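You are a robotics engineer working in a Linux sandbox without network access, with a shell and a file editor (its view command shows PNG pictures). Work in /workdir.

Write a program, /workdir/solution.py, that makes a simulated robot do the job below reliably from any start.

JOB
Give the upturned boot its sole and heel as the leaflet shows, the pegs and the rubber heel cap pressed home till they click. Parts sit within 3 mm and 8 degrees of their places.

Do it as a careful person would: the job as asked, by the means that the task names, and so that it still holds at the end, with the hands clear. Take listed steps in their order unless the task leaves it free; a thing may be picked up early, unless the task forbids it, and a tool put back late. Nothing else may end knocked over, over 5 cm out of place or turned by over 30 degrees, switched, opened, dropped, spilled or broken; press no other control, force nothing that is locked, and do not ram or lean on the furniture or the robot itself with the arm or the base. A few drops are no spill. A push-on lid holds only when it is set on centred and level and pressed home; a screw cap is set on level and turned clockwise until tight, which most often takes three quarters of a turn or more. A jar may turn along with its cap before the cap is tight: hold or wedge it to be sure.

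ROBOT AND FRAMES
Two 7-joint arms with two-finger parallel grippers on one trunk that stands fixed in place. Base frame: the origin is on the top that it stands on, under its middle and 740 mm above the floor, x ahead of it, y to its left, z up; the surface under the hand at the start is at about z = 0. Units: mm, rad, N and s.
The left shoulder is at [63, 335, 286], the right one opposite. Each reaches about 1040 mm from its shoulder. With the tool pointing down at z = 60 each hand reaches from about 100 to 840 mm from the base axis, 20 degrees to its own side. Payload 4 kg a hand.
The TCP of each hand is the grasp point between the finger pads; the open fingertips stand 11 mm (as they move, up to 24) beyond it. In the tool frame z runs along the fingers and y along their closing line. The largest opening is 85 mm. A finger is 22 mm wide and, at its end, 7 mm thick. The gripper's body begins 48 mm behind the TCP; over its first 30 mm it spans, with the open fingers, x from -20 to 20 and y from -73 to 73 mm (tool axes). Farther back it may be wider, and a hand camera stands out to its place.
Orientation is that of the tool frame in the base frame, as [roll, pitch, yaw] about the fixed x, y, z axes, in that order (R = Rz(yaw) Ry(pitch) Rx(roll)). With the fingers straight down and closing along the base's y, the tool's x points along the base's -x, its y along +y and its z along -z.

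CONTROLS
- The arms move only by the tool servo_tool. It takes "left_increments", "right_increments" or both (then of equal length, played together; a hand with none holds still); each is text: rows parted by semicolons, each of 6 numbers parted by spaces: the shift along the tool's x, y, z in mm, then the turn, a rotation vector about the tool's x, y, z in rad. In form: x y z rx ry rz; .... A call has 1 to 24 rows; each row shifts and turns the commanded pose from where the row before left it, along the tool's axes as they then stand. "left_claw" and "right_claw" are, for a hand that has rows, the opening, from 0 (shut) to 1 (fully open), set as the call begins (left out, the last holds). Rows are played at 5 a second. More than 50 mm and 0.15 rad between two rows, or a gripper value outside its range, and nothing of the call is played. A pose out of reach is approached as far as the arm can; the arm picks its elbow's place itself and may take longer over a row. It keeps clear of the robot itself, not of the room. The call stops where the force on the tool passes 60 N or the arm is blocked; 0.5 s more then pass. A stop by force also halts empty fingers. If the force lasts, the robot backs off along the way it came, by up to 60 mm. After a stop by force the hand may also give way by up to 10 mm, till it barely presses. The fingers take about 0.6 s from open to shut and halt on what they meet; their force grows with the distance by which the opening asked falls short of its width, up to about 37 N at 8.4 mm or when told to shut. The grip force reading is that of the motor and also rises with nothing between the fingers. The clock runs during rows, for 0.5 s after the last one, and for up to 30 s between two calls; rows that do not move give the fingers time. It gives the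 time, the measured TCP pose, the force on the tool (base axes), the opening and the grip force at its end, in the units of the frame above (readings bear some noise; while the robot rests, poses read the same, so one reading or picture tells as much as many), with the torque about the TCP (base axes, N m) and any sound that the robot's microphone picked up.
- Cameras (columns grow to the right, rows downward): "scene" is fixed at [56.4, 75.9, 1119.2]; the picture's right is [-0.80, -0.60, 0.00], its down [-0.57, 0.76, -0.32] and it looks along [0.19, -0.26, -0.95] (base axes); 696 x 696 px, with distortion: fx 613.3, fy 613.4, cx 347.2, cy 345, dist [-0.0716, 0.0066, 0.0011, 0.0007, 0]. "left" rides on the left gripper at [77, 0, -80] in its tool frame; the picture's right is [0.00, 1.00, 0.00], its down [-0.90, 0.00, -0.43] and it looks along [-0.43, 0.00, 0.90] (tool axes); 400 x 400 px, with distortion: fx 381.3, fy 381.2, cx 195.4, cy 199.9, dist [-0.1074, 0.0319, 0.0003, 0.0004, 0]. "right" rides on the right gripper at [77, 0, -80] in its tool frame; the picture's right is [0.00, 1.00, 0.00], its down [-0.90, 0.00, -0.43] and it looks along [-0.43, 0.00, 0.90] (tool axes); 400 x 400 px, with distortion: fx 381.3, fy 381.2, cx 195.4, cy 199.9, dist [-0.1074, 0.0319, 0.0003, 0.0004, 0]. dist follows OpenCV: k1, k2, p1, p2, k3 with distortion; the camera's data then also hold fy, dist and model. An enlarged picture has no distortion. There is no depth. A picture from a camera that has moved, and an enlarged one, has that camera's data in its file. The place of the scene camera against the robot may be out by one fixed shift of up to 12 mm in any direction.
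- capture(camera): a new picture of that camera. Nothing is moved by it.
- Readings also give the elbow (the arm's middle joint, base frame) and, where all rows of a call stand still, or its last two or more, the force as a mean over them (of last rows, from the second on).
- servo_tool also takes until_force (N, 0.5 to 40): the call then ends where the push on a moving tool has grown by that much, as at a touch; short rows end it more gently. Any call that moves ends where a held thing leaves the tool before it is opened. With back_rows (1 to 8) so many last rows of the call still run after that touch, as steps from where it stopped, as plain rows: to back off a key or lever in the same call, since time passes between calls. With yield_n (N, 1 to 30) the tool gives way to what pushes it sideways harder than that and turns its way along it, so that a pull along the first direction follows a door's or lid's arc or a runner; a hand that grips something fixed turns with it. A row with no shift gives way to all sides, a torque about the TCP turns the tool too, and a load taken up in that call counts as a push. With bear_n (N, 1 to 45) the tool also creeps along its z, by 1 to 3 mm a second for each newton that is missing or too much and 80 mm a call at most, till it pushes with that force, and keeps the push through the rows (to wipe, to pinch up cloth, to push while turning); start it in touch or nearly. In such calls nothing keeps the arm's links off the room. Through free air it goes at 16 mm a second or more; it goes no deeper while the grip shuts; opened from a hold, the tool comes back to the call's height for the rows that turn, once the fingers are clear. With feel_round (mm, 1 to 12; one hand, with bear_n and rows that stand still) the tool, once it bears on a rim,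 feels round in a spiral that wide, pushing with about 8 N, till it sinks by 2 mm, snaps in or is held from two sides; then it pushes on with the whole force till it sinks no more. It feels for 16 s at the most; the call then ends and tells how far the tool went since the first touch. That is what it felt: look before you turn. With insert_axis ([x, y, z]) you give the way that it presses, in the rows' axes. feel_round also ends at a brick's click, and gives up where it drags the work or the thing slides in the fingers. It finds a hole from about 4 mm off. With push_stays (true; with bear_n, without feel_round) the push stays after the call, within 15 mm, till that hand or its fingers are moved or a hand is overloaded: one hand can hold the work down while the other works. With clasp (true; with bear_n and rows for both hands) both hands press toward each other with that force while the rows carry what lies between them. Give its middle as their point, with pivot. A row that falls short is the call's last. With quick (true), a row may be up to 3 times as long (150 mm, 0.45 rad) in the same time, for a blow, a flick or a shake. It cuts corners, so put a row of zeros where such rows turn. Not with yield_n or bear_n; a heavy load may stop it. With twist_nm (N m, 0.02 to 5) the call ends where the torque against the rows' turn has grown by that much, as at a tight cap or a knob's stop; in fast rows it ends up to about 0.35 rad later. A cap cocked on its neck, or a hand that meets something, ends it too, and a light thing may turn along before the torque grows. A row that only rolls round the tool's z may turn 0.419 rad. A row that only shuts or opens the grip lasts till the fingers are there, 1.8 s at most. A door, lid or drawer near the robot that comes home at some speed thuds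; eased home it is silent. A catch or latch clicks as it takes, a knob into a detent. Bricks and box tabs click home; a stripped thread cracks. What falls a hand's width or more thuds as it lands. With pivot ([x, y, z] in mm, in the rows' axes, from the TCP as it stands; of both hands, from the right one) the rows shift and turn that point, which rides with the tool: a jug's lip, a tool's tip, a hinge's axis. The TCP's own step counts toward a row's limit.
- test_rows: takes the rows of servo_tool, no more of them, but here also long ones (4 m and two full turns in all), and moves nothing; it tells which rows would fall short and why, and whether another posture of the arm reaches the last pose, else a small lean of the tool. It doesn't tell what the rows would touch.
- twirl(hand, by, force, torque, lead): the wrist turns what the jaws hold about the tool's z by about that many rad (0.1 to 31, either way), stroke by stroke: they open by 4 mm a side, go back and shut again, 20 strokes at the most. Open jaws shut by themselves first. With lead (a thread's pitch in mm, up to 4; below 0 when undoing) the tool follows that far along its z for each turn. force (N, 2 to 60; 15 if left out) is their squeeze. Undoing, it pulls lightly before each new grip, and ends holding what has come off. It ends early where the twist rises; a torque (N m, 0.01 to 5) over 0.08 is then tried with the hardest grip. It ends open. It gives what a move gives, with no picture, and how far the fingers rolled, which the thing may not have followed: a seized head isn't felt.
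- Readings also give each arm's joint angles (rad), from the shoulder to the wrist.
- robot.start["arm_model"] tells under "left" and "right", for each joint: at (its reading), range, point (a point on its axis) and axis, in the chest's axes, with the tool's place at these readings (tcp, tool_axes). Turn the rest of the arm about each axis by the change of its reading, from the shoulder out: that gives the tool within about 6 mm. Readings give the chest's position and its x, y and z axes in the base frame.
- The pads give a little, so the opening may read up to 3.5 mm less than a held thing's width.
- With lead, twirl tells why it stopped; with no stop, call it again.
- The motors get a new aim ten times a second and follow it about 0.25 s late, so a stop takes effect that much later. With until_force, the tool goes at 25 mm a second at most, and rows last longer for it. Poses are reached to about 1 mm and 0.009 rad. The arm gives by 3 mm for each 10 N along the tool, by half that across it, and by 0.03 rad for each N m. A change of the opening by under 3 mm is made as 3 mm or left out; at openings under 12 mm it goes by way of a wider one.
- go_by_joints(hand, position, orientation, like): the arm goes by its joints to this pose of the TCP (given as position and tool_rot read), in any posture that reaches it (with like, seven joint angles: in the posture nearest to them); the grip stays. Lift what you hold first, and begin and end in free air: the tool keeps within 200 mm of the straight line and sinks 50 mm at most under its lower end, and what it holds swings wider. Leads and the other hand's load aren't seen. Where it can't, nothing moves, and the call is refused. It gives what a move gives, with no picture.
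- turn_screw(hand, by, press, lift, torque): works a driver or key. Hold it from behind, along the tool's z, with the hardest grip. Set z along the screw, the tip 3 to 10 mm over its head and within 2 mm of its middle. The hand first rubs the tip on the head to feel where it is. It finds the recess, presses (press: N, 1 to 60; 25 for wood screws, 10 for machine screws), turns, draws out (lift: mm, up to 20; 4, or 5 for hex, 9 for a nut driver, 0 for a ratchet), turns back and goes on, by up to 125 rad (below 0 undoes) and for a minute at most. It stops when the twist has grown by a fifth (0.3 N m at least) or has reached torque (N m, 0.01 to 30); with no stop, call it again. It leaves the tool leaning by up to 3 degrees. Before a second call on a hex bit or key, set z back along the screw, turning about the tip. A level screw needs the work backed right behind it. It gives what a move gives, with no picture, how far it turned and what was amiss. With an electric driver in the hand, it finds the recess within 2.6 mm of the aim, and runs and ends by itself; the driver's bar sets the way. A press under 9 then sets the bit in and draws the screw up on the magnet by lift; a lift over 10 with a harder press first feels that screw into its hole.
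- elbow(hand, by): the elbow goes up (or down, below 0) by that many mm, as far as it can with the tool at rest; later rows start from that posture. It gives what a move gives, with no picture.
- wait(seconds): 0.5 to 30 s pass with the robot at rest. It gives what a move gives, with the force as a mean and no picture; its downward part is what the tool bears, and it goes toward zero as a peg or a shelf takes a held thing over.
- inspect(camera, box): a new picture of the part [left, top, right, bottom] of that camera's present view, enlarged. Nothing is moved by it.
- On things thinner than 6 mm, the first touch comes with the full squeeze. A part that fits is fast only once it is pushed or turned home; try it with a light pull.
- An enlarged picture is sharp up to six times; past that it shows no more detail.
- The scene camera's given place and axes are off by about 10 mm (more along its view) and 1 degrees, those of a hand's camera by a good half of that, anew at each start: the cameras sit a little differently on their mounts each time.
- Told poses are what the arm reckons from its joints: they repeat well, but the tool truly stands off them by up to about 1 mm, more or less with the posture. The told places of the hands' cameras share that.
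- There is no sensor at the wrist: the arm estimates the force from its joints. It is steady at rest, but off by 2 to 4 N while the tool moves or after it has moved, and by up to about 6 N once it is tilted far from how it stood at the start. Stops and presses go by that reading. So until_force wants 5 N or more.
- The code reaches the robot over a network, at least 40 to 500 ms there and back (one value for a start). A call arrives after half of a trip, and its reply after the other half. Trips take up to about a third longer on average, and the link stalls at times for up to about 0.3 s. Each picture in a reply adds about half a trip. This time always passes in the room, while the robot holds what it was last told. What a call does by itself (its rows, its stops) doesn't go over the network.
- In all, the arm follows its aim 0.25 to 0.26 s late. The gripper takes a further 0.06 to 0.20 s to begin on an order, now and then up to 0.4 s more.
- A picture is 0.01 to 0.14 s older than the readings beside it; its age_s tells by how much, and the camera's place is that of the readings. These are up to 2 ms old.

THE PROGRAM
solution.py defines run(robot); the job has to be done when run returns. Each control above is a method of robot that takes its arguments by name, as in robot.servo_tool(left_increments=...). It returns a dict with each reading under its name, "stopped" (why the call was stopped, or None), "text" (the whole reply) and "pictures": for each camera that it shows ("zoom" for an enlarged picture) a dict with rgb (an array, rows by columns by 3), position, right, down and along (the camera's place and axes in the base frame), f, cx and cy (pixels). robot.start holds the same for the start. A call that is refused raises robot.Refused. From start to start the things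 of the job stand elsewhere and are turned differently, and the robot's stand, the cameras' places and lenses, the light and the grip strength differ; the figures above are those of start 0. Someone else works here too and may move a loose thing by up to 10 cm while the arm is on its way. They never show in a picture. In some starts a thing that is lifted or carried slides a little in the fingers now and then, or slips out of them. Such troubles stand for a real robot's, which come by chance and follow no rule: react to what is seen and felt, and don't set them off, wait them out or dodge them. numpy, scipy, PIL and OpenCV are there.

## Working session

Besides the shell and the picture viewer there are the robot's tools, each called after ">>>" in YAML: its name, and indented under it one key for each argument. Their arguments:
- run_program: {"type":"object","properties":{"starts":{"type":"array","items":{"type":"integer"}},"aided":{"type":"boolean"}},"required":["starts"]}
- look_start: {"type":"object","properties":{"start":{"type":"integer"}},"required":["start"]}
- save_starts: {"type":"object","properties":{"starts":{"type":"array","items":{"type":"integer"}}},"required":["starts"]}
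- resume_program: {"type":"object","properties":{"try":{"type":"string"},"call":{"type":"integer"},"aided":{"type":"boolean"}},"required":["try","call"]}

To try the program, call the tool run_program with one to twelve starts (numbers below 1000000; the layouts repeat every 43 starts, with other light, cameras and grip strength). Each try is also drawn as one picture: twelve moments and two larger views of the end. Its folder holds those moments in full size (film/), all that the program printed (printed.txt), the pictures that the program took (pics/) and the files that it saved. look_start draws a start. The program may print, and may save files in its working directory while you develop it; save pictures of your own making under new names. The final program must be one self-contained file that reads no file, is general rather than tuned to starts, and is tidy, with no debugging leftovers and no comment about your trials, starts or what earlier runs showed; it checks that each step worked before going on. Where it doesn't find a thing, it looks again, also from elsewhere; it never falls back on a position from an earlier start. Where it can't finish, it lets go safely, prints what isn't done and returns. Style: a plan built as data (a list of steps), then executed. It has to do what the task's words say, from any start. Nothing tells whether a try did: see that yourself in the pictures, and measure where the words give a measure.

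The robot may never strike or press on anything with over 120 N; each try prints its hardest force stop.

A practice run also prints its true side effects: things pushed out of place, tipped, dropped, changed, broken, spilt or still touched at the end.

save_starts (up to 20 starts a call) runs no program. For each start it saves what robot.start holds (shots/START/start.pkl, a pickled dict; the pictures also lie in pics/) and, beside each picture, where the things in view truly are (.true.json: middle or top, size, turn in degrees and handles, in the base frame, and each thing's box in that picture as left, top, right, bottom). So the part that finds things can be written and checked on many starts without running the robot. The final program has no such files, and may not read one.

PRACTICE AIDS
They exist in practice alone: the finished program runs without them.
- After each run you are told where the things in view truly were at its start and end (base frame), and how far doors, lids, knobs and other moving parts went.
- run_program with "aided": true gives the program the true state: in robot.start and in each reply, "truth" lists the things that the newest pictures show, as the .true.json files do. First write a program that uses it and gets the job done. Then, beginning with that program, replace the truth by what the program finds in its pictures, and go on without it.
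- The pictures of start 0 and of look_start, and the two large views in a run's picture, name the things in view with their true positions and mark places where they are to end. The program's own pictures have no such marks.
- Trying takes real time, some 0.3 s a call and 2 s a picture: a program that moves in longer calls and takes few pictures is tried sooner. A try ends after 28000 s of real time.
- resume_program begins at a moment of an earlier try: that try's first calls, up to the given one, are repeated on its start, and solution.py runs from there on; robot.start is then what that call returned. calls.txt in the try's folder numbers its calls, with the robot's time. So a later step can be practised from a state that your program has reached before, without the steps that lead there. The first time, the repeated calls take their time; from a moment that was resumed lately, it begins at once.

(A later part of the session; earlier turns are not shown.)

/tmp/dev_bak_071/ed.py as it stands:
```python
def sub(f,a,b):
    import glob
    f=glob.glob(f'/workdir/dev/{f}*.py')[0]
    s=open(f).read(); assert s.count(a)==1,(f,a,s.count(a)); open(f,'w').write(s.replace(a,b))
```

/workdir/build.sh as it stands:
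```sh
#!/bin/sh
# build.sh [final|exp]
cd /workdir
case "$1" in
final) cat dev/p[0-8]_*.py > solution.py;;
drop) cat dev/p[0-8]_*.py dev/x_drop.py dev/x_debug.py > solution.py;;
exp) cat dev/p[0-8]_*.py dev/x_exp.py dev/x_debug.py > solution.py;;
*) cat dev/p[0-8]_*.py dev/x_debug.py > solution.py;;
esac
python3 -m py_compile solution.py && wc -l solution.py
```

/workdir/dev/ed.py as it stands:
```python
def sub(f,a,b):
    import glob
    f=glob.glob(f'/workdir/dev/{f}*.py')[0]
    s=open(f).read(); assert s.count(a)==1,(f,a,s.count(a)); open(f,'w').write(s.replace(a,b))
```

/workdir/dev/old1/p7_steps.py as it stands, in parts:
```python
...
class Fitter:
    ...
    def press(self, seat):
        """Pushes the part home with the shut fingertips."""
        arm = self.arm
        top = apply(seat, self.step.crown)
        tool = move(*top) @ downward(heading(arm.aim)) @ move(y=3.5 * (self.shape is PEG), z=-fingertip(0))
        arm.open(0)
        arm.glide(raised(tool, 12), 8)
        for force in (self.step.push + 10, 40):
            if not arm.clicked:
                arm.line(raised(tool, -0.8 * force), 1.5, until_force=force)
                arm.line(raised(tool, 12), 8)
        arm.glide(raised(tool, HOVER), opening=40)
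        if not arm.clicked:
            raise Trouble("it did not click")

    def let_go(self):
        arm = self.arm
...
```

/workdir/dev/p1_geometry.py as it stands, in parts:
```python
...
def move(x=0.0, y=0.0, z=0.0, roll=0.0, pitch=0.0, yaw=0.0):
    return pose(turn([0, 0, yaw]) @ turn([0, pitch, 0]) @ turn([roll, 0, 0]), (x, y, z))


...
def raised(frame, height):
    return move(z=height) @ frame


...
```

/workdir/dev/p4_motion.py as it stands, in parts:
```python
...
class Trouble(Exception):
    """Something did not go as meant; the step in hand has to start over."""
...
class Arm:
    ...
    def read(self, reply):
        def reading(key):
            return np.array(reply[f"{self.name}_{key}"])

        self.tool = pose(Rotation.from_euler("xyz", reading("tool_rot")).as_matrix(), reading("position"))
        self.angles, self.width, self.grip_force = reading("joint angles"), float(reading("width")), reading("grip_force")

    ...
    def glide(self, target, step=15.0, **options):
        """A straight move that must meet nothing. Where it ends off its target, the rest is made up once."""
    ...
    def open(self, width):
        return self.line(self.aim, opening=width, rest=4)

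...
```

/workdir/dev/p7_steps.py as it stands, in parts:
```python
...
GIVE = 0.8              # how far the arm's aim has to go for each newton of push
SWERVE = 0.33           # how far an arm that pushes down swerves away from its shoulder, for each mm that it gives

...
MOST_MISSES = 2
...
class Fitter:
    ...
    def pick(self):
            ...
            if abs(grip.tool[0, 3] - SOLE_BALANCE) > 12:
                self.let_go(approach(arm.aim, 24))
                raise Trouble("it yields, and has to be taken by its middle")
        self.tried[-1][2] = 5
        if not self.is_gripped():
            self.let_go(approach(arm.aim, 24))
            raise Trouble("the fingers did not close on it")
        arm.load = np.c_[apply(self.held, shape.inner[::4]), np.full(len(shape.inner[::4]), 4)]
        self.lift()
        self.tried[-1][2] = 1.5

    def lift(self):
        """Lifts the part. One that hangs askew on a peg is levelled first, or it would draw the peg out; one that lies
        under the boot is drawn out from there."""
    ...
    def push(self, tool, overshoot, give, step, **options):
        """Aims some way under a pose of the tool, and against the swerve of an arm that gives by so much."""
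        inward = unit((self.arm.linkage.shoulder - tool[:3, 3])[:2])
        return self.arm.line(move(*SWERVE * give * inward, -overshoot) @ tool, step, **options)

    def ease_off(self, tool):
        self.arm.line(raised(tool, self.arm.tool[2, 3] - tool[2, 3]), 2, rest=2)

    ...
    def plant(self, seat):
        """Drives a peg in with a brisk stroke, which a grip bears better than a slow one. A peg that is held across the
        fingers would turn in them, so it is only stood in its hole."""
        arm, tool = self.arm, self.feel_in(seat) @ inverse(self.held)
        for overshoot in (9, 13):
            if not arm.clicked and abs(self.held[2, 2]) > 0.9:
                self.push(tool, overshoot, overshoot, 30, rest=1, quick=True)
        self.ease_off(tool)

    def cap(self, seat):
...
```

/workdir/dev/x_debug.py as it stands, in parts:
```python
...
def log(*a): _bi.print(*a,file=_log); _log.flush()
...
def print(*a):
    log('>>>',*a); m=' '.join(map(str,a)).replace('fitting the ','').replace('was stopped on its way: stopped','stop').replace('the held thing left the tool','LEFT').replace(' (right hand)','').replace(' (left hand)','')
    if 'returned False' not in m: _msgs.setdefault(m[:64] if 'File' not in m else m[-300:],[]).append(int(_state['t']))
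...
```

```bash
cd /workdir/dev; cat > /tmp/e1.py <<'EOF'
from ed import *
sub('p7','''        """Drives a peg in with a brisk stroke, which a grip bears better than a slow one. A peg that is held across the
        fingers would turn in them, so it is only stood in its hole."""
''','''        """Drives a peg in with a brisk stroke, which a grip bears better than a slow one."""
''')
sub('p7','''            if not arm.clicked and abs(self.held[2, 2]) > 0.9:
                self.push(tool, overshoot, overshoot, 30, rest=1, quick=True)
        self.ease_off(tool)
''','''            if not arm.clicked:
                self.push(tool, overshoot, overshoot, 30, rest=1, quick=True)
        self.ease_off(tool)
        if not arm.clicked and abs(self.held[2, 2]) < 0.9:
            self.misses = MOST_MISSES
            arm.glide(raised(tool, 25), 3)
            raise Trouble("it turned in the fingers and did not click")
''')
EOF
PYTHONPATH=.:$PYTHONPATH python3 /tmp/e1.py; cd ..; ls runs | tail -30; cat dev/lg.sh; grep -n "PEG_" dev/p2_shapes.py
```

```text
095_start173
095_start175
095_start178
095_start179
096_start172
096_start174
096_start176
096_start177
096_start180
096_start181
096_start182
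096_start183
096_start184
096_start185
096_start186
096_start205
097_start205
098_start165
098_start170
098_start175
098_start205
099_start170
099_start175
099_start205
100_start168
100_start171
100_start174
100_start182
100_start186
100_start205
#!/bin/sh
# lg.sh RUN_startN 'step regex' [max lines]
awk -v p="$2" '/^STEP/{on=($0~p)} on' /workdir/runs/$1/log.txt | sed -e 's/stopped in row/row/; s/(right hand)//; s/(left hand)//; s/; the commanded pose.*line, as[a-z ]*//; s/; the commanded pose is now the measured one//; s/the force on the tool changed by as much as was asked/FORCE/; s/  */ /g; s/{.until_force.: \([0-9]*\).0}/u\1/' | cut -c1-${4:-210} | head -${3:-60}
15:PEG_LENGTH, PEG_RADIUS, PEG_CHAMFER, PEG_DEPTH = 34.5, 3.0, 1.2, 8.0
16:PEG_TOP = PEG_LENGTH - PEG_DEPTH
97:    size = top = PEG_LENGTH
98:    middle = PEG_LENGTH / 2 * UP
99:    inner = np.outer(np.arange(2, PEG_LENGTH - 1), UP)
106:        heights = np.outer(np.linspace(2, PEG_LENGTH - 2, 26), UP)
107:        points = [heights + PEG_RADIUS * side, heights - PEG_RADIUS * side]
110:        for end, sign in ((0, -1), (PEG_LENGTH, 1)):
113:            face = end * UP + (PEG_RADIUS - PEG_CHAMFER) * spokes
114:            shoulder = (end - sign * PEG_CHAMFER) * UP + PEG_RADIUS * spokes
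125:PEG_BLOCK = Plate(rounded_box(0, 0, 140, 40, 0.5), 16.0, Colour(0.125, 0.155, 0.03, 0.05))
127:LYING = move(-PEG_LENGTH / 2, 0, PEG_RADIUS, pitch=np.pi / 2)       # a peg's pose when it lies on the origin
129:LYING_PEG = Plate(rounded_box(0, 0, PEG_LENGTH, 6, 1), PEG_RADIUS, PEG.colour)
130:PEG_ON_BOOT = Plate(LYING_PEG.outline, PEG_RADIUS, Colour(0.38, -0.225, 0.15, 0.035, 0.8))
```

```bash
cd /workdir; for r in runs/09[89]_*; do echo $r; grep -h "quick" $r/log.txt | sed -E 's/ +/ /g' | cut -c1-170 | head -12; done | head -120
```

```text
runs/098_start165
 l line t304 #132 [303.3 106.1 164.5] err [ 2.8 0.22 -5.85 -0.02 0.61 0.18] w5.5/27 F[ 1. -0. 14.] {'quick': 1.0} heard: snap
 l line t470 #205 [344.7 123. 158. ] err [-3.24 1.28 -1.08 -0.14 -0.42 0.06] w6.0/8 F[-1. -1. 10.] {'quick': 1.0} 
 l line t472 #206 [343.6 123.8 154. ] err [-6.72 2.4 -2.61 -0.35 -0.88 0.24] w6.0/8 F[ 1. -3. 18.] {'quick': 1.0} 
 l line t561 #243 [326. 127.5 155.6] err [ 5.63 -2.12 1.44 0.49 1.03 0.5 ] w6.0/27 F[ 1. 1. 15.] {'quick': 1.0} heard: snap
runs/098_start170
 r line t205 #92 [296.3 -76.4 156.3] err [-8.17 2.32 -0.92 -0.16 -0.95 0.65] w6.1/36 F[ 7. 7. 20.] {'quick': 1.0} heard: snap
 r line t710 #321 [329.4 -95.7 166.2] err [-1.74 -0.55 -8.19 -0.01 0.27 0.2 ] w6.1/36 F[ 3. 3. 15.] {'quick': 1.0} heard: snap
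runs/098_start175
 r line t266 #100 [255.3 54.4 166.2] err [-2.24 0.4 -7.66 -0.02 0.17 0.14] w5.9/29 F[ 0. 0. 16.] {'quick': 1.0} heard: snap
runs/098_start205
 r line t246 #88 [ 71.6 74.6 165.5] err [-0.25 -2.28 -8.07 0.75 0.57 -0.37] w6.0/22 F[ 0. 1. 15.] {'quick': 1.0} 
 r line t248 #89 [ 71.6 73.3 161.5] err [ -0.53 -3.54 -11.88 0.86 0.57 -0.38] w6.0/22 F[-0. -1. 23.] {'quick': 1.0} 
runs/099_start170
 r line t338 #154 [297.2 -78. 155.9] err [-8.12 2.24 -0.73 -0.22 -1.09 0.7 ] w6.1/36 F[ 6. 8. 19.] {'quick': 1.0} heard: snap
 r line t438 #207 [ 341. -110.8 154.7] err [ 3.91 1.37 -0.84 -0.1 0.25 -0.2 ] w5.4/6 F[ 4. 4. 10.] {'quick': 1.0} 
 r line t439 #208 [ 340. -111.6 150.7] err [ 7.57 2.75 -1.58 -0.13 -0.01 0.1 ] w5.4/6 F[ 5. 5. 20.] {'quick': 1.0} 
 r line t564 #272 [330.9 -95.8 166.4] err [-2.22 -1.07 -7.95 0.21 -0.07 0.05] w6.1/36 F[ 0. 3. 20.] {'quick': 1.0} heard: snap
runs/099_start175
 r line t246 #100 [254.9 53.9 166. ] err [-2.26 0.2 -8.21 -0.36 0.41 0.09] w5.9/30 F[ 4. 0. 16.] {'quick': 1.0} heard: snap
 l line t349 #162 [292.2 73. 154.4] err [-6.49 3.13 0.87 -0.33 -1.23 0.66] w5.9/29 F[ 7. -7. 17.] {'quick': 1.0} heard: snap
runs/099_start205
 l line t387 #146 [ 94. 79.7 155.9] err [ 4.8 -1.76 -0.35 0.19 0.66 0.1 ] w6.0/22 F[-0. -6. 12.] {'quick': 1.0} 
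 l line t388 #147 [ 93.9 81. 151.9] err [ 7.76 -2.75 -0.91 0.25 -0.2 0.74] w6.0/23 F[ -0. -10. 24.] {'quick': 1.0} 
 l line t489 #187 [ 95.4 86.7 157.5] err [-4.8 2. -1.27 -0.43 -0.96 0.28] w6.0/22 F[ 4. -4. 12.] {'quick': 1.0} 
 l line t490 #188 [ 95.2 88. 153.5] err [-4.66 2.94 -0.87 -0.61 -0.97 0.39] w6.0/23 F[ 4. -6. 13.] {'quick': 1.0} 
 l line t611 #242 [ 94. 80. 155.9] err [ 4.7 -2.12 0.03 0.33 0.64 0.17] w6.0/22 F[-0. -5. 11.] {'quick': 1.0} 
 l line t612 #243 [ 93.8 81.3 151.9] err [ 7.64 -3.24 -0.54 0.14 0.04 0.67] w6.0/22 F[ 1. -8. 20.] {'quick': 1.0} 
 l line t725 #290 [ 94.1 85.5 157.8] err [ 3.57 -1.08 -0.55 0.18 0.59 0.06] w6.0/23 F[ 1. -5. 12.] {'quick': 1.0} 
 l line t726 #291 [ 93.9 86.8 153.8] err [ 7.13 -2.33 -1.89 0.3 1.27 0.1 ] w6.0/23 F[ 3. -7. 24.] {'quick': 1.0} 
 l line t845 #330 [ 95.4 86.6 157.7] err [-3.34 1.94 -1.66 -0.33 -0.55 0.28] w6.0/23 F[ 3. -5. 12.] {'quick': 1.0} 
 l line t846 #331 [ 95.2 87.9 153.7] err [-7.02 3.18 -2.95 -0.46 -0.95 0.37] w6.0/22 F[ 6. -8. 20.] {'quick': 1.0} 
```

```bash
cd /workdir; grep -n "w5.4/6\|w6.0/8" runs/099_start170/log.txt runs/098_start165/log.txt | head -3; awk '/t4[0-3][0-9] /' runs/099_start170/log.txt | sed -E 's/err \[[^]]*\]//; s/ +/ /g' | cut -c1-200 | head -30; echo; awk '/t4[3-6][0-9] /' runs/098_start165/log.txt | sed -E 's/err \[[^]]*\]//; s/ +/ /g' | cut -c1-200 | head -30
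```

```text
runs/099_start170/log.txt:298:  r line t438 #207 [ 341.  -110.8  154.7] err [ 3.91  1.37 -0.84 -0.1   0.25 -0.2 ] w5.4/6 F[ 4.  4. 10.] {'quick': 1.0}  
runs/099_start170/log.txt:299:  r line t439 #208 [ 340.  -111.6  150.7] err [ 7.57  2.75 -1.58 -0.13 -0.01  0.1 ] w5.4/6 F[ 5.  5. 20.] {'quick': 1.0}  
runs/099_start170/log.txt:300:  r line t441 #209 [ 343.4 -108.9  158.4] err [ 0.09 -1.16  0.05  0.03  0.09 -0.04] w5.4/6 F[-0.  2.  2.]   
 r reach t402 #190 [330.3 -84.1 243.2] w85.3/0 F[-0. 0. 1.] 
 r reach t407 #192 [323.4 -69.6 210.5] w85.3/0 F[0. 0. 1.] 
 r line t409 #193 [323.4 -69.6 210.5] w15.0/0 F[-0. 0. 1.] {'opening': 15.0} 
 r line t410 #195 [322.8 -80.5 193. ] w15.0/0 F[0. 1. 1.] {'until_force': 15.0} 
 r line t414 #196 [322.5 -82.7 165.1] w15.0/0 F[-0. 1. 2.] {'until_force': 8.0} stopped in row 14 (right hand): the force on the tool changed by as much as was asked; the commanded pose now lies on th
 r line t415 #197 [322.5 -82.4 164.8] w15.3/0 F[-2. -2. 9.] 
 r line t421 #198 [322.5 -82.4 164.8] w6.1/6 F[ 0. -1. 8.] {'opening': 0.0} 
 r line t423 #199 [322.5 -82.4 209.8] w6.1/6 F[-2. 1. -1.] 
 r reach t434 #203 [ 343.6 -110. 192.1] w6.1/6 F[ 1. 2. -0.] 
 r line t435 #205 [ 343.4 -108.9 174.7] w6.1/6 F[-1. 3. 0.] {'until_force': 10.0} 
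 r line t437 #206 [ 343.4 -108.9 164.7] w6.1/6 F[-3. 1. 6.] {'until_force': 8.0} 
 r line t438 #207 [ 341. -110.8 154.7] w5.4/6 F[ 4. 4. 10.] {'quick': 1.0} 
 r line t439 #208 [ 340. -111.6 150.7] w5.4/6 F[ 5. 5. 20.] {'quick': 1.0} 
 fit400 PEG p[264, 265] (316.66 -75.59 139.70 | 0.23 -18.61 -89.73) sup 0.02 moved [-0.1 0.07 -0.21 0.23 -1.61 -0. ]
 fit401 PEG p[264, 265] (316.35 -74.67 140.01 | -1.68 -12.77 -88.79) sup 0.02 moved [ 0.29 -1.8 0.22 6.96 1.91 -0.01]
 fit402 PEG p[264, 265] (315.83 -74.17 139.91 | -19.92 0.09 -91.31) sup 0.00 moved [ 2.2 1.71 -0.05 -5.27 8.91 -0.02]
 fit403 PEG p[264, 265] (315.78 -74.31 139.92 | -19.11 1.31 -90.16) sup 0.08 moved [ 0.55 0.85 0.18 -2.11 1.38 -0. ]
 fit404 PEG p[264, 265] (314.76 -73.23 140.43 | -17.56 9.61 -91.18) sup 0.08 moved [-0.14 -0.21 0.3 -2.67 1.26 -0. ]
 fit405 PEG p[264, 265] (315.86 -73.37 139.71 | -11.30 17.00 -91.28) sup 0.02 moved [ 0.79 0.61 -0.11 -2.49 2.37 -0.01]
 fit406 PEG p[264, 265] (315.75 -72.57 140.25 | -12.14 17.29 -89.77) sup 0.02 moved [ -0.63 2.87 -0.12 -12.13 0.29 -0.01]
 fit407 PEG p[264, 265] (317.38 -73.73 139.29 | 10.93 12.67 -88.97) sup 0.02 moved [-0.06 -0.39 -0.45 2.32 -2.03 -0. ]
 fit408 PEG p[264, 265] (317.23 -73.56 139.60 | 6.09 7.52 -88.80) sup 0.02 moved [-0.35 2.43 -0.36 -8.71 -0.9 0. ]
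 fit409 PEG p[264, 265] (317.20 -74.01 135.23 | 7.63 -0.54 -89.76) sup 0.06 moved [-0.32 -1.6 0.03 7.64 -0.54 0.01]
 fit410 PEG p[266] (336.30 -207.10 137.50 | -176.14 87.31 -50.88) sup 0.84 moved [ 5.44 -0.4 -0.14 6.75 2.69 -0.02]
 fit411 PEG p[267] (335.96 -207.03 136.23 | 178.59 85.22 -51.33) sup 0.46 moved [ 1.88 1.69 0.24 -4.83 2.09 -0.02]
 fit412 PEG_BLOCK p[268] (166.56 -365.72 -0.24 | -0.04 0.02 68.17) sup 0.99 moved [-0.88 0.52 -0.24 -0.04 0.02 2.17]
 fit413 PEG_BLOCK p[269] (166.37 -365.68 -0.50 | -0.22 0.24 68.25) sup 1.00 moved [ 0.04 0.24 -0.26 -0.18 0.22 0.08]
 fit414 PEG p[270] (336.76 -370.87 5.07 | -179.41 89.79 -169.20) sup 0.53 moved [-0.01 0.56 -0.21 1.8 0.21 0. ]
 fit415 PEG p[270] (340.04 -405.20 2.24 | -178.98 89.41 -78.79) sup 0.60 moved [ 2.94 2.1 2.99 1.81 0.59 -0. ]
 fit416 PEG p[270] (376.59 -398.66 0.49 | -179.38 89.28 -78.90) sup 0.49 moved [4.73 1.33 0.51 1.52 0.72 0. ]

 l reach t433 #190 [176.6 167.3 69.3] w85.2/0 F[-1. 0. 1.] 
 l line t435 #191 [176.6 167.3 69.3] w15.2/0 F[-1. 0. 1.] {'opening': 15.0} 
 l line t437 #193 [170.2 169.1 49.5] w15.2/0 F[ 1. -2. 1.] {'until_force': 15.0} 
 l line t441 #194 [162.4 171.1 22.9] w15.2/0 F[ 0. -2. 2.] {'until_force': 8.0} stopped in row 14 (left hand): the force on the tool changed by as much as was asked; the commanded pose now lies on the
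 l line t442 #195 [163.5 170.9 23.1] w15.2/0 F[ 0. -2. 11.] 
 l line t448 #196 [163.5 170.9 23.1] w6.0/9 F[ 0. -1. 12.] {'opening': 0.0} 
 l line t450 #197 [163.5 170.9 68.1] w6.0/9 F[ 1. -1. 0.] 
 l reach t465 #201 [347.3 121.2 194.1] w6.0/8 F[-4. 2. 1.] 
 l line t467 #203 [347.1 121.3 178. ] w6.0/9 F[-4. 0. -0.] {'until_force': 10.0} 
 l line t469 #204 [347.1 121.3 168. ] w6.0/8 F[-4. 1. 5.] {'until_force': 8.0} 
```

```bash
cd /workdir; sed -n 195,202p runs/099_start170/calls.txt | cut -c1-200; cat > solution.py <<'EOF'
def run(robot):
    def show(r): print(r['t'], r['right_width'], r['right_grip_force'])
    z='0 0 0 0 0 0;'*3+'0 0 0 0 0 0'
    show(robot.servo_tool(right_increments=z))
    show(robot.servo_tool(right_increments=z,right_claw=0.0))
    show(robot.servo_tool(right_increments=z,right_claw=0.0))
    show(robot.servo_tool(right_increments=z,right_claw=0.04))
    show(robot.servo_tool(right_increments=z,right_claw=0.0))
EOF
```

```text
195 410.4 s servo_tool
196 414.1 s servo_tool
197 415.1 s servo_tool
198 421.3 s servo_tool
199 423.1 s servo_tool
200 423.2 s inspect
201 424.9 s go_by_joints
202 432.6 s go_by_joints
```

>>> resume_program:
  try: "099_start170"
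  call: 199

```text
start 170: the program ran to its end; ended at 430 s after 5 calls; force stops 0; side effects: peg is still touched; picture: runs/101_start170/film.png
truly, at the start (base frame, mm): leather midsole middle [384.0, 190.0, 15.0], turned -115.0 degrees; rubber outsole middle [149.0, 141.0, 10.0], turned 133.0 degrees; brown heel lift middle [477.0, -453.0, 19.0], turned -80.0 degrees; cream heel lift middle [448.0, -286.0, 19.0], turned -80.0 degrees; red heel lift middle [463.0, -371.0, 19.0], turned -80.0 degrees; steel shank middle [350.0, -304.0, 19.0], turned -80.0 degrees; cork filler middle [365.0, -388.0, 19.0], turned -80.0 degrees; beech peg middle [181.0, -328.0, 21.0], turned -112.0 degrees; beech peg middle [166.0, -365.0, 21.0], turned -112.0 degrees; beech peg middle [151.0, -402.0, 21.0], turned -112.0 degrees; rubber heel cap middle [379.0, -472.0, 21.0], turned -80.0 degrees; leaflet middle [646.0, -135.0, 133.0], turned -89.0 degrees; heel board middle [409.0, -381.0, 9.0], turned -80.0 degrees; sole board middle [295.0, 121.0, 14.0], turned -92.0 degrees
truly, at the end (base frame, mm): leather midsole middle [384.0, 190.0, 15.0], turned -115.0 degrees; rubber outsole middle [149.0, 141.0, 10.0], turned 133.0 degrees; brown heel lift middle [477.0, -453.0, 19.0], turned -80.0 degrees; cream heel lift middle [448.0, -286.0, 19.0], turned -80.0 degrees; red heel lift middle [463.0, -371.0, 19.0], turned -80.0 degrees; steel shank middle [350.0, -304.0, 19.0], turned -80.0 degrees; cork filler middle [365.0, -388.0, 19.0], turned -80.0 degrees; beech peg middle [305.0, -96.0, 152.0], turned -87.0 degrees; beech peg middle [321.0, -94.0, 185.0], turned -8.0 degrees; rubber heel cap middle [379.0, -472.0, 21.0], turned -80.0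 degrees; sole board middle [295.0, 121.0, 14.0], turned -92.0 degrees; leaflet middle [646.0, -135.0, 133.0], turned -89.0 degrees; heel board middle [409.0, -381.0, 9.0], turned -80.0 degrees; peg block middle [166.0, -366.0, 8.0], turned -112.0 degrees
423.9 5.4 5.6
425.3 5.4 5.0
426.7 5.4 5.6
428.3 5.4 36.0
429.7 5.4 36.1
```

```bash
cd /workdir; cat > /tmp/sw.py <<'EOF'
import re,glob,numpy as np
rows=[]
for f in sorted(glob.glob('runs/0[89][0-9]_*/log.txt')+glob.glob('runs/100_*/log.txt')):
    if int(f[5:8])<83: continue
    L=open(f).read().split('\n'); prevF=None; pitch=None; prev=''
    for l in L:
        m=re.match(r'\s+([lr]) line t\d+ #\d+ \[([^\]]*)\] err \[([^\]]*)\] w([\d.]+)/(\d+) F\[([^\]]*)\]',l)
        if not m: continue
        F=np.array(m[6].split(),float)
        if 'quick' in l and 'quick' not in prev:
            p=np.array(m[2].split(),float); e=np.array(m[3].split(),float)[:3]
            sh=np.array([63,335 if m[1]=='l' else -335]); inw=(sh-p[:2])/np.linalg.norm(sh-p[:2])
            rows.append((f[5:-8],np.degrees(np.arccos(abs(e[2])/np.linalg.norm(e))),(F-prevF)[:2]@inw,np.cross(inw,(F-prevF)[:2]),F[2],int(m[5]),'snap' in l,np.linalg.norm(sh-p[:2])))
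        prevF=F; prev=l
a=np.array([r[1:] for r in rows],float)
for lo,hi in ((0,15),(15,25),(25,35),(35,50),(50,65),(65,91)):
    s=a[(a[:,0]>=lo)&(a[:,0]<hi)]
    if len(s): print(lo,hi,len(s),'inward F %.1f+-%.1f'%(s[:,1].mean(),s[:,1].std()),'side %.1f+-%.1f'%(s[:,2].mean(),s[:,2].std()),'Fz %.1f'%s[:,3].mean(),'snap %.2f'%s[:,5].mean())
for lo,hi in ((0,15),(15,20),(20,23),(23,26),(26,30),(30,50)):
    for side in (0,1):
        s=a[(a[:,4]>=lo)&(a[:,4]<hi)&((a[:,0]>45)==side)]
        if len(s): print('grip',lo,hi,'side' if side else 'top',len(s),'snap %.2f'%s[:,5].mean())
EOF
python3 /tmp/sw.py 2>&1 | grep -v Deprec
```

```text
  rows.append((f[5:-8],np.degrees(np.arccos(abs(e[2])/np.linalg.norm(e))),(F-prevF)[:2]@inw,np.cross(inw,(F-prevF)[:2]),F[2],int(m[5]),'snap' in l,np.linalg.norm(sh-p[:2])))
0 15 51 inward F -1.7+-1.6 side 0.0+-1.2 Fz 13.7 snap 0.90
15 25 85 inward F -1.6+-1.7 side 0.2+-1.1 Fz 12.9 snap 0.79
25 35 32 inward F -2.4+-1.7 side 0.3+-1.3 Fz 11.4 snap 0.75
35 50 6 inward F -2.1+-1.6 side 0.3+-1.4 Fz 9.3 snap 0.83
50 65 2 inward F -4.2+-2.3 side -0.3+-1.4 Fz 11.0 snap 0.00
65 91 18 inward F -5.4+-1.8 side -0.8+-2.0 Fz 13.9 snap 0.44
grip 0 15 side 3 snap 0.00
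grip 15 20 top 6 snap 0.67
grip 15 20 side 1 snap 1.00
grip 20 23 top 44 snap 0.36
grip 20 23 side 7 snap 0.14
grip 23 26 top 10 snap 0.90
grip 23 26 side 4 snap 0.00
grip 26 30 top 46 snap 1.00
grip 26 30 side 3 snap 1.00
grip 30 50 top 66 snap 1.00
grip 30 50 side 4 snap 1.00
```

```bash
cd /workdir/dev; cat > /tmp/e1.py <<'EOF'
from ed import *
sub('p7','''        if not arm.clicked and abs(self.held[2, 2]) < 0.9:
            self.misses = MOST_MISSES
            arm.glide(raised(tool, 25), 3)
            raise Trouble("it turned in the fingers and did not click")
''','')
sub('p7','''move(*SWERVE * give * inward, -overshoot)''','''move(*SWERVE * give * tool[2, 2] ** 2 * inward, -overshoot)''')
sub('p7','''SWERVE = 0.33           # how far an arm that pushes down swerves away from its shoulder, for each mm that it gives''','''SWERVE = 0.33           # how far an upright hand that pushes down swerves from its shoulder, for each mm that it gives''')
sub('p7','''        self.lift()
        self.tried[-1][2] = 1.5
''','''        self.lift()
        if arm.grip_force < 15 and not shape.arched:        # fingers that were held back by the table need a new order
            arm.open(max(grip.width - grip.squeeze, 0) + 3.5)
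        self.tried[-1][2] = 1.5
''')
EOF
PYTHONPATH=.:$PYTHONPATH python3 /tmp/e1.py; cd ..; ./build.sh drop; for f in runs/0[89][0-9]_*/log.txt; do g=$(grep -m1 quick $f | grep -o "w[0-9.]*/[0-9]*"); echo "${g#*/} $f"; done | sort -n | awk '$1>0 && $1<26' | sed 's/runs.//; s/.log.txt//' | tr '\n' ';'
```

```text
2178 solution.py
18 096_start182;19 089_start163;20 089_start162;20 095_start179;21 084_start146;21 085_start146;22 083_start146;22 083_start152;22 086_start146;22 087_start146;22 088_start146;22 096_start174;22 096_start205;22 097_start205;22 098_start205;22 099_start205;23 083_start149;24 083_start141;24 083_start150;24 089_start158;
```

>>> run_program:
  starts: [146,174,179,163,152,205]
  aided: true

```text
start 146: the program ran to its end; ended at 963 s after 463 calls; force stops 0; side effects: none; picture: runs/102_start146/film.png
truly, at the start (base frame, mm): leather midsole middle [174.0, 90.0, 5.0], turned -56.0 degrees; rubber outsole middle [292.0, 308.0, 12.0], turned 52.0 degrees; brown heel lift middle [465.0, -338.0, 19.0], turned -93.0 degrees; cream heel lift middle [473.0, -169.0, 19.0], turned -93.0 degrees; red heel lift middle [469.0, -254.0, 19.0], turned -93.0 degrees; steel shank middle [373.0, -165.0, 19.0], turned -93.0 degrees; cork filler middle [369.0, -250.0, 19.0], turned -93.0 degrees; rubber heel cap middle [365.0, -335.0, 21.0], turned -93.0 degrees; leaflet middle [641.0, 67.0, 133.0], turned -90.0 degrees; heel board middle [414.0, -252.0, 9.0], turned -93.0 degrees; peg block middle [242.0, -157.0, 8.0], turned -87.0 degrees
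truly, at the end (base frame, mm): leather midsole middle [174.0, 90.0, 5.0], turned -56.0 degrees; rubber outsole middle [292.0, 308.0, 12.0], turned 52.0 degrees; brown heel lift middle [465.0, -338.0, 19.0], turned -93.0 degrees; cream heel lift middle [473.0, -169.0, 19.0], turned -93.0 degrees; red heel lift middle [469.0, -254.0, 19.0], turned -93.0 degrees; steel shank middle [373.0, -165.0, 19.0], turned -93.0 degrees; cork filler middle [369.0, -250.0, 19.0], turned -93.0 degrees; beech peg middle [-8.0, 59.0, 3.0], turned 45.0 degrees; rubber heel cap middle [365.0, -335.0, 21.0], turned -93.0 degrees; peg block middle [234.0, -155.0, 8.0], turned -95.0 degrees; sole board middle [411.0, 305.0, 14.0], turned -85.0 degrees
FAILED: ['peg 3']
peg 1: drop @152 | peg 1: press @153 | peg 2: drop @237 | peg 2: press @238x10 | peg 2: the fingers met something on their way down @290x2 | peg 2: the fingers did not close on it @374 | MOVED peg block [-6.  1.  0.] @382 | peg 2: drag_out @396 | peg 2: no hand could take it where it lay @414 | peg 2: set_down @467x2 | peg 2: the pegs did not find the holes @563 | peg 2: it was not seen in the hand @579 | peg 2: the right arm stop: LEFT; the commanded pose is now the m @715 | peg 3: drag_out @908x12 | peg 3: no hand could take it where it lay @908x12

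start 174: the program ran to its end; ended at 1390 s after 556 calls; force stops 0; side effects: none; picture: runs/102_start174/film.png
truly, at the start (base frame, mm): leather midsole middle [176.0, 141.0, 10.0], turned -127.0 degrees; rubber outsole middle [415.0, -115.0, 6.0], turned -104.0 degrees; brown heel lift middle [469.0, -479.0, 19.0], turned -81.0 degrees; cream heel lift middle [443.0, -312.0, 19.0], turned -81.0 degrees; red heel lift middle [456.0, -396.0, 19.0], turned -81.0 degrees; steel shank middle [345.0, -328.0, 19.0], turned -81.0 degrees; cork filler middle [358.0, -412.0, 19.0], turned -81.0 degrees; beech peg middle [219.0, -342.0, 21.0], turned -74.0 degrees; beech peg middle [230.0, -381.0, 21.0], turned -74.0 degrees; beech peg middle [241.0, -419.0, 21.0], turned -74.0 degrees; rubber heel cap middle [371.0, -496.0, 21.0], turned -81.0 degrees; heel board middle [402.0, -405.0, 9.0], turned -81.0 degrees; leaflet middle [647.0, -154.0, 133.0], turned -89.0 degrees; peg block middle [230.0, -381.0, 8.0], turned -74.0 degrees
truly, at the end (base frame, mm): leather midsole middle [176.0, 141.0, 10.0], turned -127.0 degrees; rubber outsole middle [415.0, -115.0, 6.0], turned -104.0 degrees; brown heel lift middle [469.0, -479.0, 19.0], turned -81.0 degrees; cream heel lift middle [443.0, -312.0, 19.0], turned -81.0 degrees; red heel lift middle [456.0, -396.0, 19.0], turned -81.0 degrees; cork filler middle [358.0, -412.0, 19.0], turned -81.0 degrees; beech peg middle [328.0, -95.0, 153.0], turned -45.0 degrees; beech peg middle [-19.0, -376.0, 3.0], turned -8.0 degrees; beech peg middle [261.0, -399.0, 3.0], turned 23.0 degrees; rubber heel cap middle [371.0, -496.0, 21.0], turned -81.0 degrees; peg block middle [234.0, -396.0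, 8.0], turned -75.0 degrees; heel board middle [402.0, -405.0, 9.0], turned -81.0 degrees; leaflet middle [647.0, -154.0, 133.0], turned -89.0 degrees
FAILED: ['peg 1', 'peg 3']
peg 1: drop @155 | peg 1: press @156x11 | peg 1: the fingers met something on their way down @194x9 | MOVED peg block [ 1. -2.  0.] @254x2 | peg 1: drag_out @325x2 | peg 1: no hand could take it where it lay @345x2 | peg 2: drop @737 | peg 2: press @739 | peg 3: the fingers met something on their way down @836x9 | peg 3: press @838x11 | MOVED peg block [ 1. -4.  0.] @886 | peg 3: drop @892 | peg 3: drag_out @1011x2 | peg 3: no hand could take it where it lay @1030x2

start 179: the program ran to its end; ended at 970 s after 334 calls; force stops 0; side effects: none; picture: runs/102_start179/film.png
truly, at the start (base frame, mm): leather midsole middle [187.0, 153.0, 9.0], turned -152.0 degrees; rubber outsole middle [-169.0, 74.0, 11.0], turned -152.0 degrees; brown heel lift middle [460.0, -108.0, 19.0], turned -42.0 degrees; cream heel lift middle [333.0, 4.0, 19.0], turned -42.0 degrees; red heel lift middle [397.0, -52.0, 19.0], turned -42.0 degrees; steel shank middle [268.0, -71.0, 19.0], turned -42.0 degrees; cork filler middle [332.0, -127.0, 19.0], turned -42.0 degrees; rubber heel cap middle [395.0, -184.0, 21.0], turned -42.0 degrees; heel board middle [362.0, -94.0, 9.0], turned -42.0 degrees; leaflet middle [354.0, 273.0, 133.0], turned -45.0 degrees
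truly, at the end (base frame, mm): leather midsole middle [187.0, 153.0, 9.0], turned -152.0 degrees; rubber outsole middle [-169.0, 74.0, 11.0], turned -152.0 degrees; brown heel lift middle [460.0, -108.0, 19.0], turned -42.0 degrees; cream heel lift middle [333.0, 4.0, 19.0], turned -42.0 degrees; red heel lift middle [397.0, -52.0, 19.0], turned -42.0 degrees; steel shank middle [268.0, -71.0, 19.0], turned -42.0 degrees; cork filler middle [332.0, -127.0, 19.0], turned -42.0 degrees; beech peg middle [71.0, 77.0, 152.0], turned -50.0 degrees; beech peg middle [89.0, 94.0, 152.0], turned 15.0 degrees; beech peg middle [126.0, 84.0, 13.0], turned 49.0 degrees; rubber heel cap middle [395.0, -184.0, 21.0], turned -42.0 degrees; leaflet middle [354.0, 273.0, 133.0], turned -45.0 degrees; peg block middle [106.0, -145.0, 8.0], turned -32.0 degrees; heel board middle [362.0, -94.0, 9.0], turned -42.0 degrees; sole board middle [-122.0, 215.0, 14.0], turned -34.0 degrees
FAILED: ['peg 3']
peg 1: drop @161 | peg 1: press @162x2 | peg 1: no hand could take it where it lay @196 | peg 2: drop @315 | peg 2: press @317 | peg 3: drop @424 | peg 3: press @426x11 | peg 3: drag_out @462x11 | peg 3: no hand could take it where it lay @462x11

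start 163: the program ran to its end; ended at 711 s after 292 calls; force stops 0; side effects: none; picture: runs/102_start163/film.png
truly, at the start (base frame, mm): leather midsole middle [416.0, 461.0, 13.0], turned 104.0 degrees; rubber outsole middle [203.0, 446.0, 14.0], turned -157.0 degrees; brown heel lift middle [479.0, -247.0, 19.0], turned -93.0 degrees; cream heel lift middle [487.0, -78.0, 19.0], turned -93.0 degrees; red heel lift middle [483.0, -163.0, 19.0], turned -93.0 degrees; steel shank middle [387.0, -74.0, 19.0], turned -93.0 degrees; cork filler middle [384.0, -159.0, 19.0], turned -93.0 degrees; rubber heel cap middle [379.0, -244.0, 21.0], turned -93.0 degrees; leaflet middle [595.0, 206.0, 133.0], turned -89.0 degrees; heel board middle [429.0, -161.0, 9.0], turned -93.0 degrees; peg block middle [174.0, -45.0, 8.0], turned -71.0 degrees
truly, at the end (base frame, mm): leather midsole middle [416.0, 461.0, 13.0], turned 104.0 degrees; rubber outsole middle [203.0, 446.0, 14.0], turned -157.0 degrees; brown heel lift middle [479.0, -247.0, 19.0], turned -93.0 degrees; cream heel lift middle [487.0, -78.0, 19.0], turned -93.0 degrees; red heel lift middle [483.0, -163.0, 19.0], turned -93.0 degrees; steel shank middle [387.0, -74.0, 19.0], turned -93.0 degrees; cork filler middle [384.0, -159.0, 19.0], turned -93.0 degrees; beech peg middle [317.0, 227.0, 152.0], turned 167.0 degrees; beech peg middle [305.0, 204.0, 153.0], turned -35.0 degrees; beech peg middle [329.0, 204.0, 152.0], turned -75.0 degrees; rubber heel cap middle [379.0, -244.0, 21.0], turned -93.0 degrees; leaflet middle [595.0, 206.0, 133.0], turned -89.0 degrees; sole board middle [311.0, 433.0, 14.0], turned -110.0 degrees; wedge middle [147.0, -670.0, 20.0],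 turned -90.0 degrees; peg block middle [174.0, -45.0, 8.0], turned -71.0 degrees; spindle middle [396.0, -706.0, 24.0], turned -90.0 degrees
FAILED: []
peg 1: drop @161 | peg 1: press @163 | peg 2: drop @254 | peg 2: press @255x2 | peg 2: the fingers met something on their way down @293 | peg 3: set_down @439x2 | peg 3: the right arm stop: LEFT; the commanded pose is now the m @444 | peg 3: press @446x4 | peg 3: the fingers did not close on it @512

start 152: the program ran to its end; ended at 568 s after 249 calls; force stops 0; side effects: none; picture: runs/102_start152/film.png
truly, at the start (base frame, mm): leather midsole middle [224.0, 345.0, 9.0], turned 77.0 degrees; rubber outsole middle [207.0, 32.0, 10.0], turned 18.0 degrees; brown heel lift middle [479.0, -278.0, 19.0], turned -88.0 degrees; cream heel lift middle [472.0, -108.0, 19.0], turned -88.0 degrees; red heel lift middle [475.0, -194.0, 19.0], turned -88.0 degrees; steel shank middle [372.0, -113.0, 19.0], turned -88.0 degrees; cork filler middle [376.0, -198.0, 19.0], turned -88.0 degrees; beech peg middle [220.0, -193.0, 21.0], turned -68.0 degrees; beech peg middle [235.0, -230.0, 21.0], turned -68.0 degrees; rubber heel cap middle [379.0, -283.0, 21.0], turned -88.0 degrees; leaflet middle [648.0, 111.0, 133.0], turned -91.0 degrees; heel board middle [421.0, -197.0, 9.0], turned -88.0 degrees; sole board middle [356.0, 328.0, 14.0], turned -105.0 degrees; peg block middle [220.0, -193.0, 8.0], turned -68.0 degrees
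truly, at the end (base frame, mm): leather midsole middle [224.0, 345.0, 9.0], turned 77.0 degrees; rubber outsole middle [207.0, 32.0, 10.0], turned 18.0 degrees; brown heel lift middle [479.0, -278.0, 19.0], turned -88.0 degrees; cream heel lift middle [472.0, -108.0, 19.0], turned -88.0 degrees; red heel lift middle [475.0, -194.0, 19.0], turned -88.0 degrees; steel shank middle [372.0, -113.0, 19.0], turned -88.0 degrees; cork filler middle [376.0, -198.0, 19.0], turned -88.0 degrees; beech peg middle [305.0, 104.0, 152.0], turned 46.0 degrees; beech peg middle [329.0, 104.0, 152.0], turned -60.0 degrees; beech peg middle [316.0, 126.0, 152.0], turned 12.0 degrees; rubber heel cap middle [379.0, -283.0, 21.0], turned -88.0 degrees; sole board middle [356.0, 328.0, 14.0], turned -105.0 degrees; leaflet middle [648.0, 111.0, 133.0], turned -91.0 degrees; peg block middle [221.0, -194.0, 8.0], turned -68.0 degrees; heel board middle [421.0, -197.0, 9.0], turned -88.0 degrees
FAILED: []
peg 1: drop @157 | peg 1: press @159 | peg 2: drop @308 | peg 2: press @310 | peg 3: drop @443 | peg 3: press @444x2 | refused @499 | peg 3: probe [-0.7 -1.2] @536

start 205: the program ran to its end; ended at 2067 s after 725 calls; force stops 0; side effects: none; picture: runs/102_start205/film.png
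truly, at the start (base frame, mm): leather midsole middle [195.0, 142.0, 9.0], turned -131.0 degrees; rubber outsole middle [-137.0, 183.0, 18.0], turned 46.0 degrees; brown heel lift middle [494.0, -118.0, 19.0], turned -51.0 degrees; cream heel lift middle [387.0, 14.0, 19.0], turned -51.0 degrees; red heel lift middle [441.0, -53.0, 19.0], turned -51.0 degrees; steel shank middle [310.0, -50.0, 19.0], turned -51.0 degrees; cork filler middle [364.0, -116.0, 19.0], turned -51.0 degrees; beech peg middle [139.0, -99.0, 21.0], turned -44.0 degrees; beech peg middle [168.0, -127.0, 21.0], turned -44.0 degrees; beech peg middle [197.0, -155.0, 21.0], turned -44.0 degrees; rubber heel cap middle [416.0, -182.0, 21.0], turned -51.0 degrees; leaflet middle [263.0, 358.0, 133.0], turned -44.0 degrees; heel board middle [399.0, -87.0, 9.0], turned -51.0 degrees; peg block middle [168.0, -127.0, 8.0], turned -44.0 degrees
truly, at the end (base frame, mm): leather midsole middle [195.0, 142.0, 9.0], turned -131.0 degrees; rubber outsole middle [-137.0, 183.0, 18.0], turned 46.0 degrees; brown heel lift middle [494.0, -118.0, 19.0], turned -51.0 degrees; cream heel lift middle [387.0, 14.0, 19.0], turned -51.0 degrees; red heel lift middle [441.0, -53.0, 19.0], turned -51.0 degrees; steel shank middle [310.0, -50.0, 19.0], turned -51.0 degrees; cork filler middle [364.0, -116.0, 19.0], turned -51.0 degrees; beech peg middle [107.0, 22.0, 13.0], turned 18.0 degrees; beech peg middle [72.0, 76.0, 153.0], turned -74.0 degrees; beech peg middle [150.0, -49.0, 3.0], turned -36.0 degrees; rubber heel cap middle [416.0, -182.0, 21.0], turned -51.0 degrees; peg block middle [169.0, -126.0, 8.0], turned -44.0 degrees; heel board middle [399.0, -87.0, 9.0], turned -51.0 degrees
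FAILED: ['peg 2', 'peg 3']
peg 1: drop @169 | peg 1: press @170x2 | peg 2: drop @310 | peg 2: press @312x11 | peg 2: drag_out @348x11 | peg 2: no hand could take it where it lay @381x11 | peg 3: drag_out @1105x12 | peg 3: no hand could take it where it lay @1122x12 | peg 3: press @1123x11
```

```bash
cd /workdir; grep -n "TRUTH\|  grip\|>>>\|FORCED\|STEP" runs/102_start174/log.txt | cut -c1-210 | head -90
```

```text
46:STEP peg 1 call 46
50:  TRUTH [219.0, -342.0, 21.0] y-74 t0 [230.0, -381.0, 21.0] y-74 t0 [241.0, -419.0, 21.0] y-74 t0 | found [ 242. -420.   20.] side 1
51:  grip right (0.04 0.04 40.14 | 180.00 10.00 -135.00) pitch -10 cost 0.0 side 1 cpu 1.2
63:  FORCED DROP at (245.30 -421.60 153.90 | 163.98 8.02 -28.88)
64:>>> peg 1: drop
65:>>> peg 1: press
102:  TRUTH [219.0, -343.0, 21.0] y-74 t0 [230.0, -381.0, 21.0] y-74 t0 [261.0, -399.0, 3.0] y23 t90 | found [ 261. -400.    2.] side 1
103:  grip right (-21.64 -0.00 5.31 | 0.00 80.00 0.00) pitch -10 cost 0.0 side 1 cpu 0.8
109:>>> peg 1: the fingers met something on their way down
111:>>> peg 1: press
148:  TRUTH [219.0, -343.0, 21.0] y-74 t0 [230.0, -381.0, 21.0] y-74 t0 [261.0, -399.0, 3.0] y23 t90 | found [ 261. -400.    1.] side 1
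149:  grip left (-21.64 -0.00 29.19 | 180.00 80.00 180.00) pitch 10 cost 0.0 side 1 cpu 0.6
156:>>> peg 1: the fingers met something on their way down
158:>>> peg 1: press
161:>>> MOVED peg block [ 1. -2.  0.]
197:  TRUTH [220.0, -344.0, 21.0] y-74 t0 [231.0, -383.0, 21.0] y-74 t0 [261.0, -399.0, 3.0] y23 t90 | found [ 261. -400.    1.] side 1
198:  grip right (-22.19 -0.00 25.54 | 0.00 58.00 0.00) pitch -32 cost 0.0 side 1 cpu 0.5
205:>>> peg 1: the fingers met something on their way down
207:>>> peg 1: press
244:>>> peg 1: drag_out
251:>>> peg 1: no hand could take it where it lay
252:>>> peg 1: press
275:  TRUTH [220.0, -344.0, 21.0] y-74 t0 [231.0, -383.0, 21.0] y-74 t0 [261.0, -399.0, 3.0] y23 t90 | found [ 261. -400.    2.] side 1
276:  grip right (-21.64 0.00 5.31 | 0.00 -80.00 180.00) pitch 10 cost 0.0 side 1 cpu 1.0
282:>>> peg 1: the fingers met something on their way down
284:>>> peg 1: press
321:  TRUTH [220.0, -344.0, 21.0] y-74 t0 [231.0, -383.0, 21.0] y-74 t0 [261.0, -399.0, 3.0] y23 t90 | found [ 261. -400.    1.] side 1
322:  grip left (-21.64 0.00 29.19 | 180.00 -80.00 -0.00) pitch -10 cost 0.0 side 1 cpu 0.8
329:>>> peg 1: the fingers met something on their way down
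331:>>> peg 1: press
369:  TRUTH [220.0, -346.0, 21.0] y-74 t0 [231.0, -384.0, 21.0] y-74 t0 [261.0, -399.0, 3.0] y23 t90 | found [ 261. -400.    2.] side 1
370:  grip right (-22.38 -0.00 29.10 | 0.00 70.00 0.00) pitch -20 cost 0.0 side 1 cpu 0.5
377:>>> peg 1: the fingers met something on their way down
379:>>> peg 1: press
416:>>> peg 1: drag_out
423:>>> peg 1: no hand could take it where it lay
424:>>> peg 1: press
447:  TRUTH [220.0, -346.0, 21.0] y-74 t0 [231.0, -384.0, 21.0] y-74 t0 [261.0, -399.0, 3.0] y23 t90 | found [ 261. -400.    2.] side 1
448:  grip right (-22.19 -0.00 1.54 | 0.00 58.00 0.00) pitch -32 cost 0.0 side 1 cpu 1.1
454:>>> peg 1: the fingers met something on their way down
456:>>> peg 1: press
493:  TRUTH [220.0, -346.0, 21.0] y-74 t0 [231.0, -384.0, 21.0] y-74 t0 [261.0, -399.0, 3.0] y23 t90 | found [ 261. -400.    1.] side 1
494:  grip left (-21.64 -0.00 5.19 | 180.00 80.00 180.00) pitch 10 cost 0.0 side 1 cpu 0.6
501:>>> peg 1: the fingers met something on their way down
503:>>> peg 1: press
506:>>> MOVED peg block [ 1. -2.  0.]
542:  TRUTH [221.0, -347.0, 21.0] y-74 t0 [232.0, -386.0, 21.0] y-74 t0 [261.0, -399.0, 3.0] y23 t90 | found [ 261. -400.    1.] side 1
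543:  grip left (-21.64 -0.00 29.19 | 180.00 80.00 180.00) pitch 10 cost 0.0 side 1 cpu 0.6
550:>>> peg 1: the fingers met something on their way down
553:STEP peg 2 call 274
558:  TRUTH [221.0, -349.0, 21.0] y-74 t0 [232.0, -387.0, 21.0] y-75 t0 [261.0, -399.0, 3.0] y23 t90 | found [ 232. -388.   21.] side 1
559:  grip right (-0.07 -0.13 40.88 | 180.00 20.00 -120.00) pitch -20 cost 0.0 side 1 cpu 2.0
573:  FORCED DROP at (277.00 -354.70 210.20 | -161.12 -3.32 -5.61)
574:>>> peg 2: drop
575:>>> peg 2: press
606:  TRUTH [221.0, -349.0, 21.0] y-74 t0 [231.0, -376.0, 19.0] y93 t90 [261.0, -399.0, 3.0] y23 t90 | found [ 222. -350.   21.] side 1
607:  grip left (-0.00 -0.00 38.60 | 180.00 0.00 180.00) pitch 0 cost 0.0 side 1 cpu 1.1
626:STEP peg 3 call 324
634:  TRUTH [328.0, -95.0, 153.0] y-45 t3 [231.0, -376.0, 19.0] y93 t90 [261.0, -399.0, 3.0] y23 t90 | found [ 231. -376.   16.] side 1
635:  grip left (-20.10 0.00 5.25 | 180.00 -90.00 0.00) pitch 0 cost 0.0 side 1 cpu 0.7
642:>>> peg 3: the fingers met something on their way down
644:>>> peg 3: press
668:  TRUTH [328.0, -95.0, 153.0] y-45 t3 [231.0, -376.0, 19.0] y93 t90 [261.0, -399.0, 3.0] y23 t90 | found [ 231. -376.   18.] side 1
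669:  grip right (-22.38 0.00 29.40 | 180.00 -70.00 -0.00) pitch -20 cost 0.0 side 1 cpu 0.5
679:>>> MOVED peg block [ 1. -4.  0.]
684:  FORCED DROP at (249.10 -376.70 136.00 | 160.60 21.43 2.92)
685:>>> peg 3: drop
686:>>> peg 3: press
723:  TRUTH [328.0, -95.0, 153.0] y-45 t3 [-19.0, -376.0, 3.0] y-8 t90 [261.0, -399.0, 3.0] y23 t90 | found [ 261. -400.    2.] side 1
724:  grip right (-21.64 -0.00 5.31 | 0.00 80.00 0.00) pitch -10 cost 0.0 side 1 cpu 1.0
730:>>> peg 3: the fingers met something on their way down
732:>>> peg 3: press
769:  TRUTH [328.0, -95.0, 153.0] y-45 t3 [-19.0, -376.0, 3.0] y-8 t90 [261.0, -399.0, 3.0] y23 t90 | found [ 261. -400.    1.] side 1
770:  grip left (-21.64 -0.00 29.19 | 180.00 80.00 180.00) pitch 10 cost 0.0 side 1 cpu 0.7
777:>>> peg 3: the fingers met something on their way down
779:>>> peg 3: press
816:>>> peg 3: drag_out
823:>>> peg 3: no hand could take it where it lay
824:>>> peg 3: press
848:  TRUTH [328.0, -95.0, 153.0] y-45 t3 [-19.0, -376.0, 3.0] y-8 t90 [261.0, -399.0, 3.0] y23 t90 | found [ 261. -400.    2.] side 1
849:  grip right (-21.64 0.00 5.31 | 0.00 -80.00 180.00) pitch 10 cost 0.0 side 1 cpu 0.7
855:>>> peg 3: the fingers met something on their way down
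857:>>> peg 3: press
894:  TRUTH [328.0, -95.0, 153.0] y-45 t3 [-19.0, -376.0, 3.0] y-8 t90 [261.0, -399.0, 3.0] y23 t90 | found [ 261. -400.    1.] side 1
895:  grip left (-21.64 0.00 29.19 | 180.00 -80.00 -0.00) pitch -10 cost 0.0 side 1 cpu 0.9
902:>>> peg 3: the fingers met something on their way down
904:>>> peg 3: press
942:  TRUTH [328.0, -95.0, 153.0] y-45 t3 [-19.0, -376.0, 3.0] y-8 t90 [261.0, -399.0, 3.0] y23 t90 | found [ 261. -400.    1.] side 1
943:  grip right (-22.19 -0.00 25.54 | 0.00 58.00 0.00) pitch -32 cost 0.0 side 1 cpu 0.5
950:>>> peg 3: the fingers met something on their way down
```

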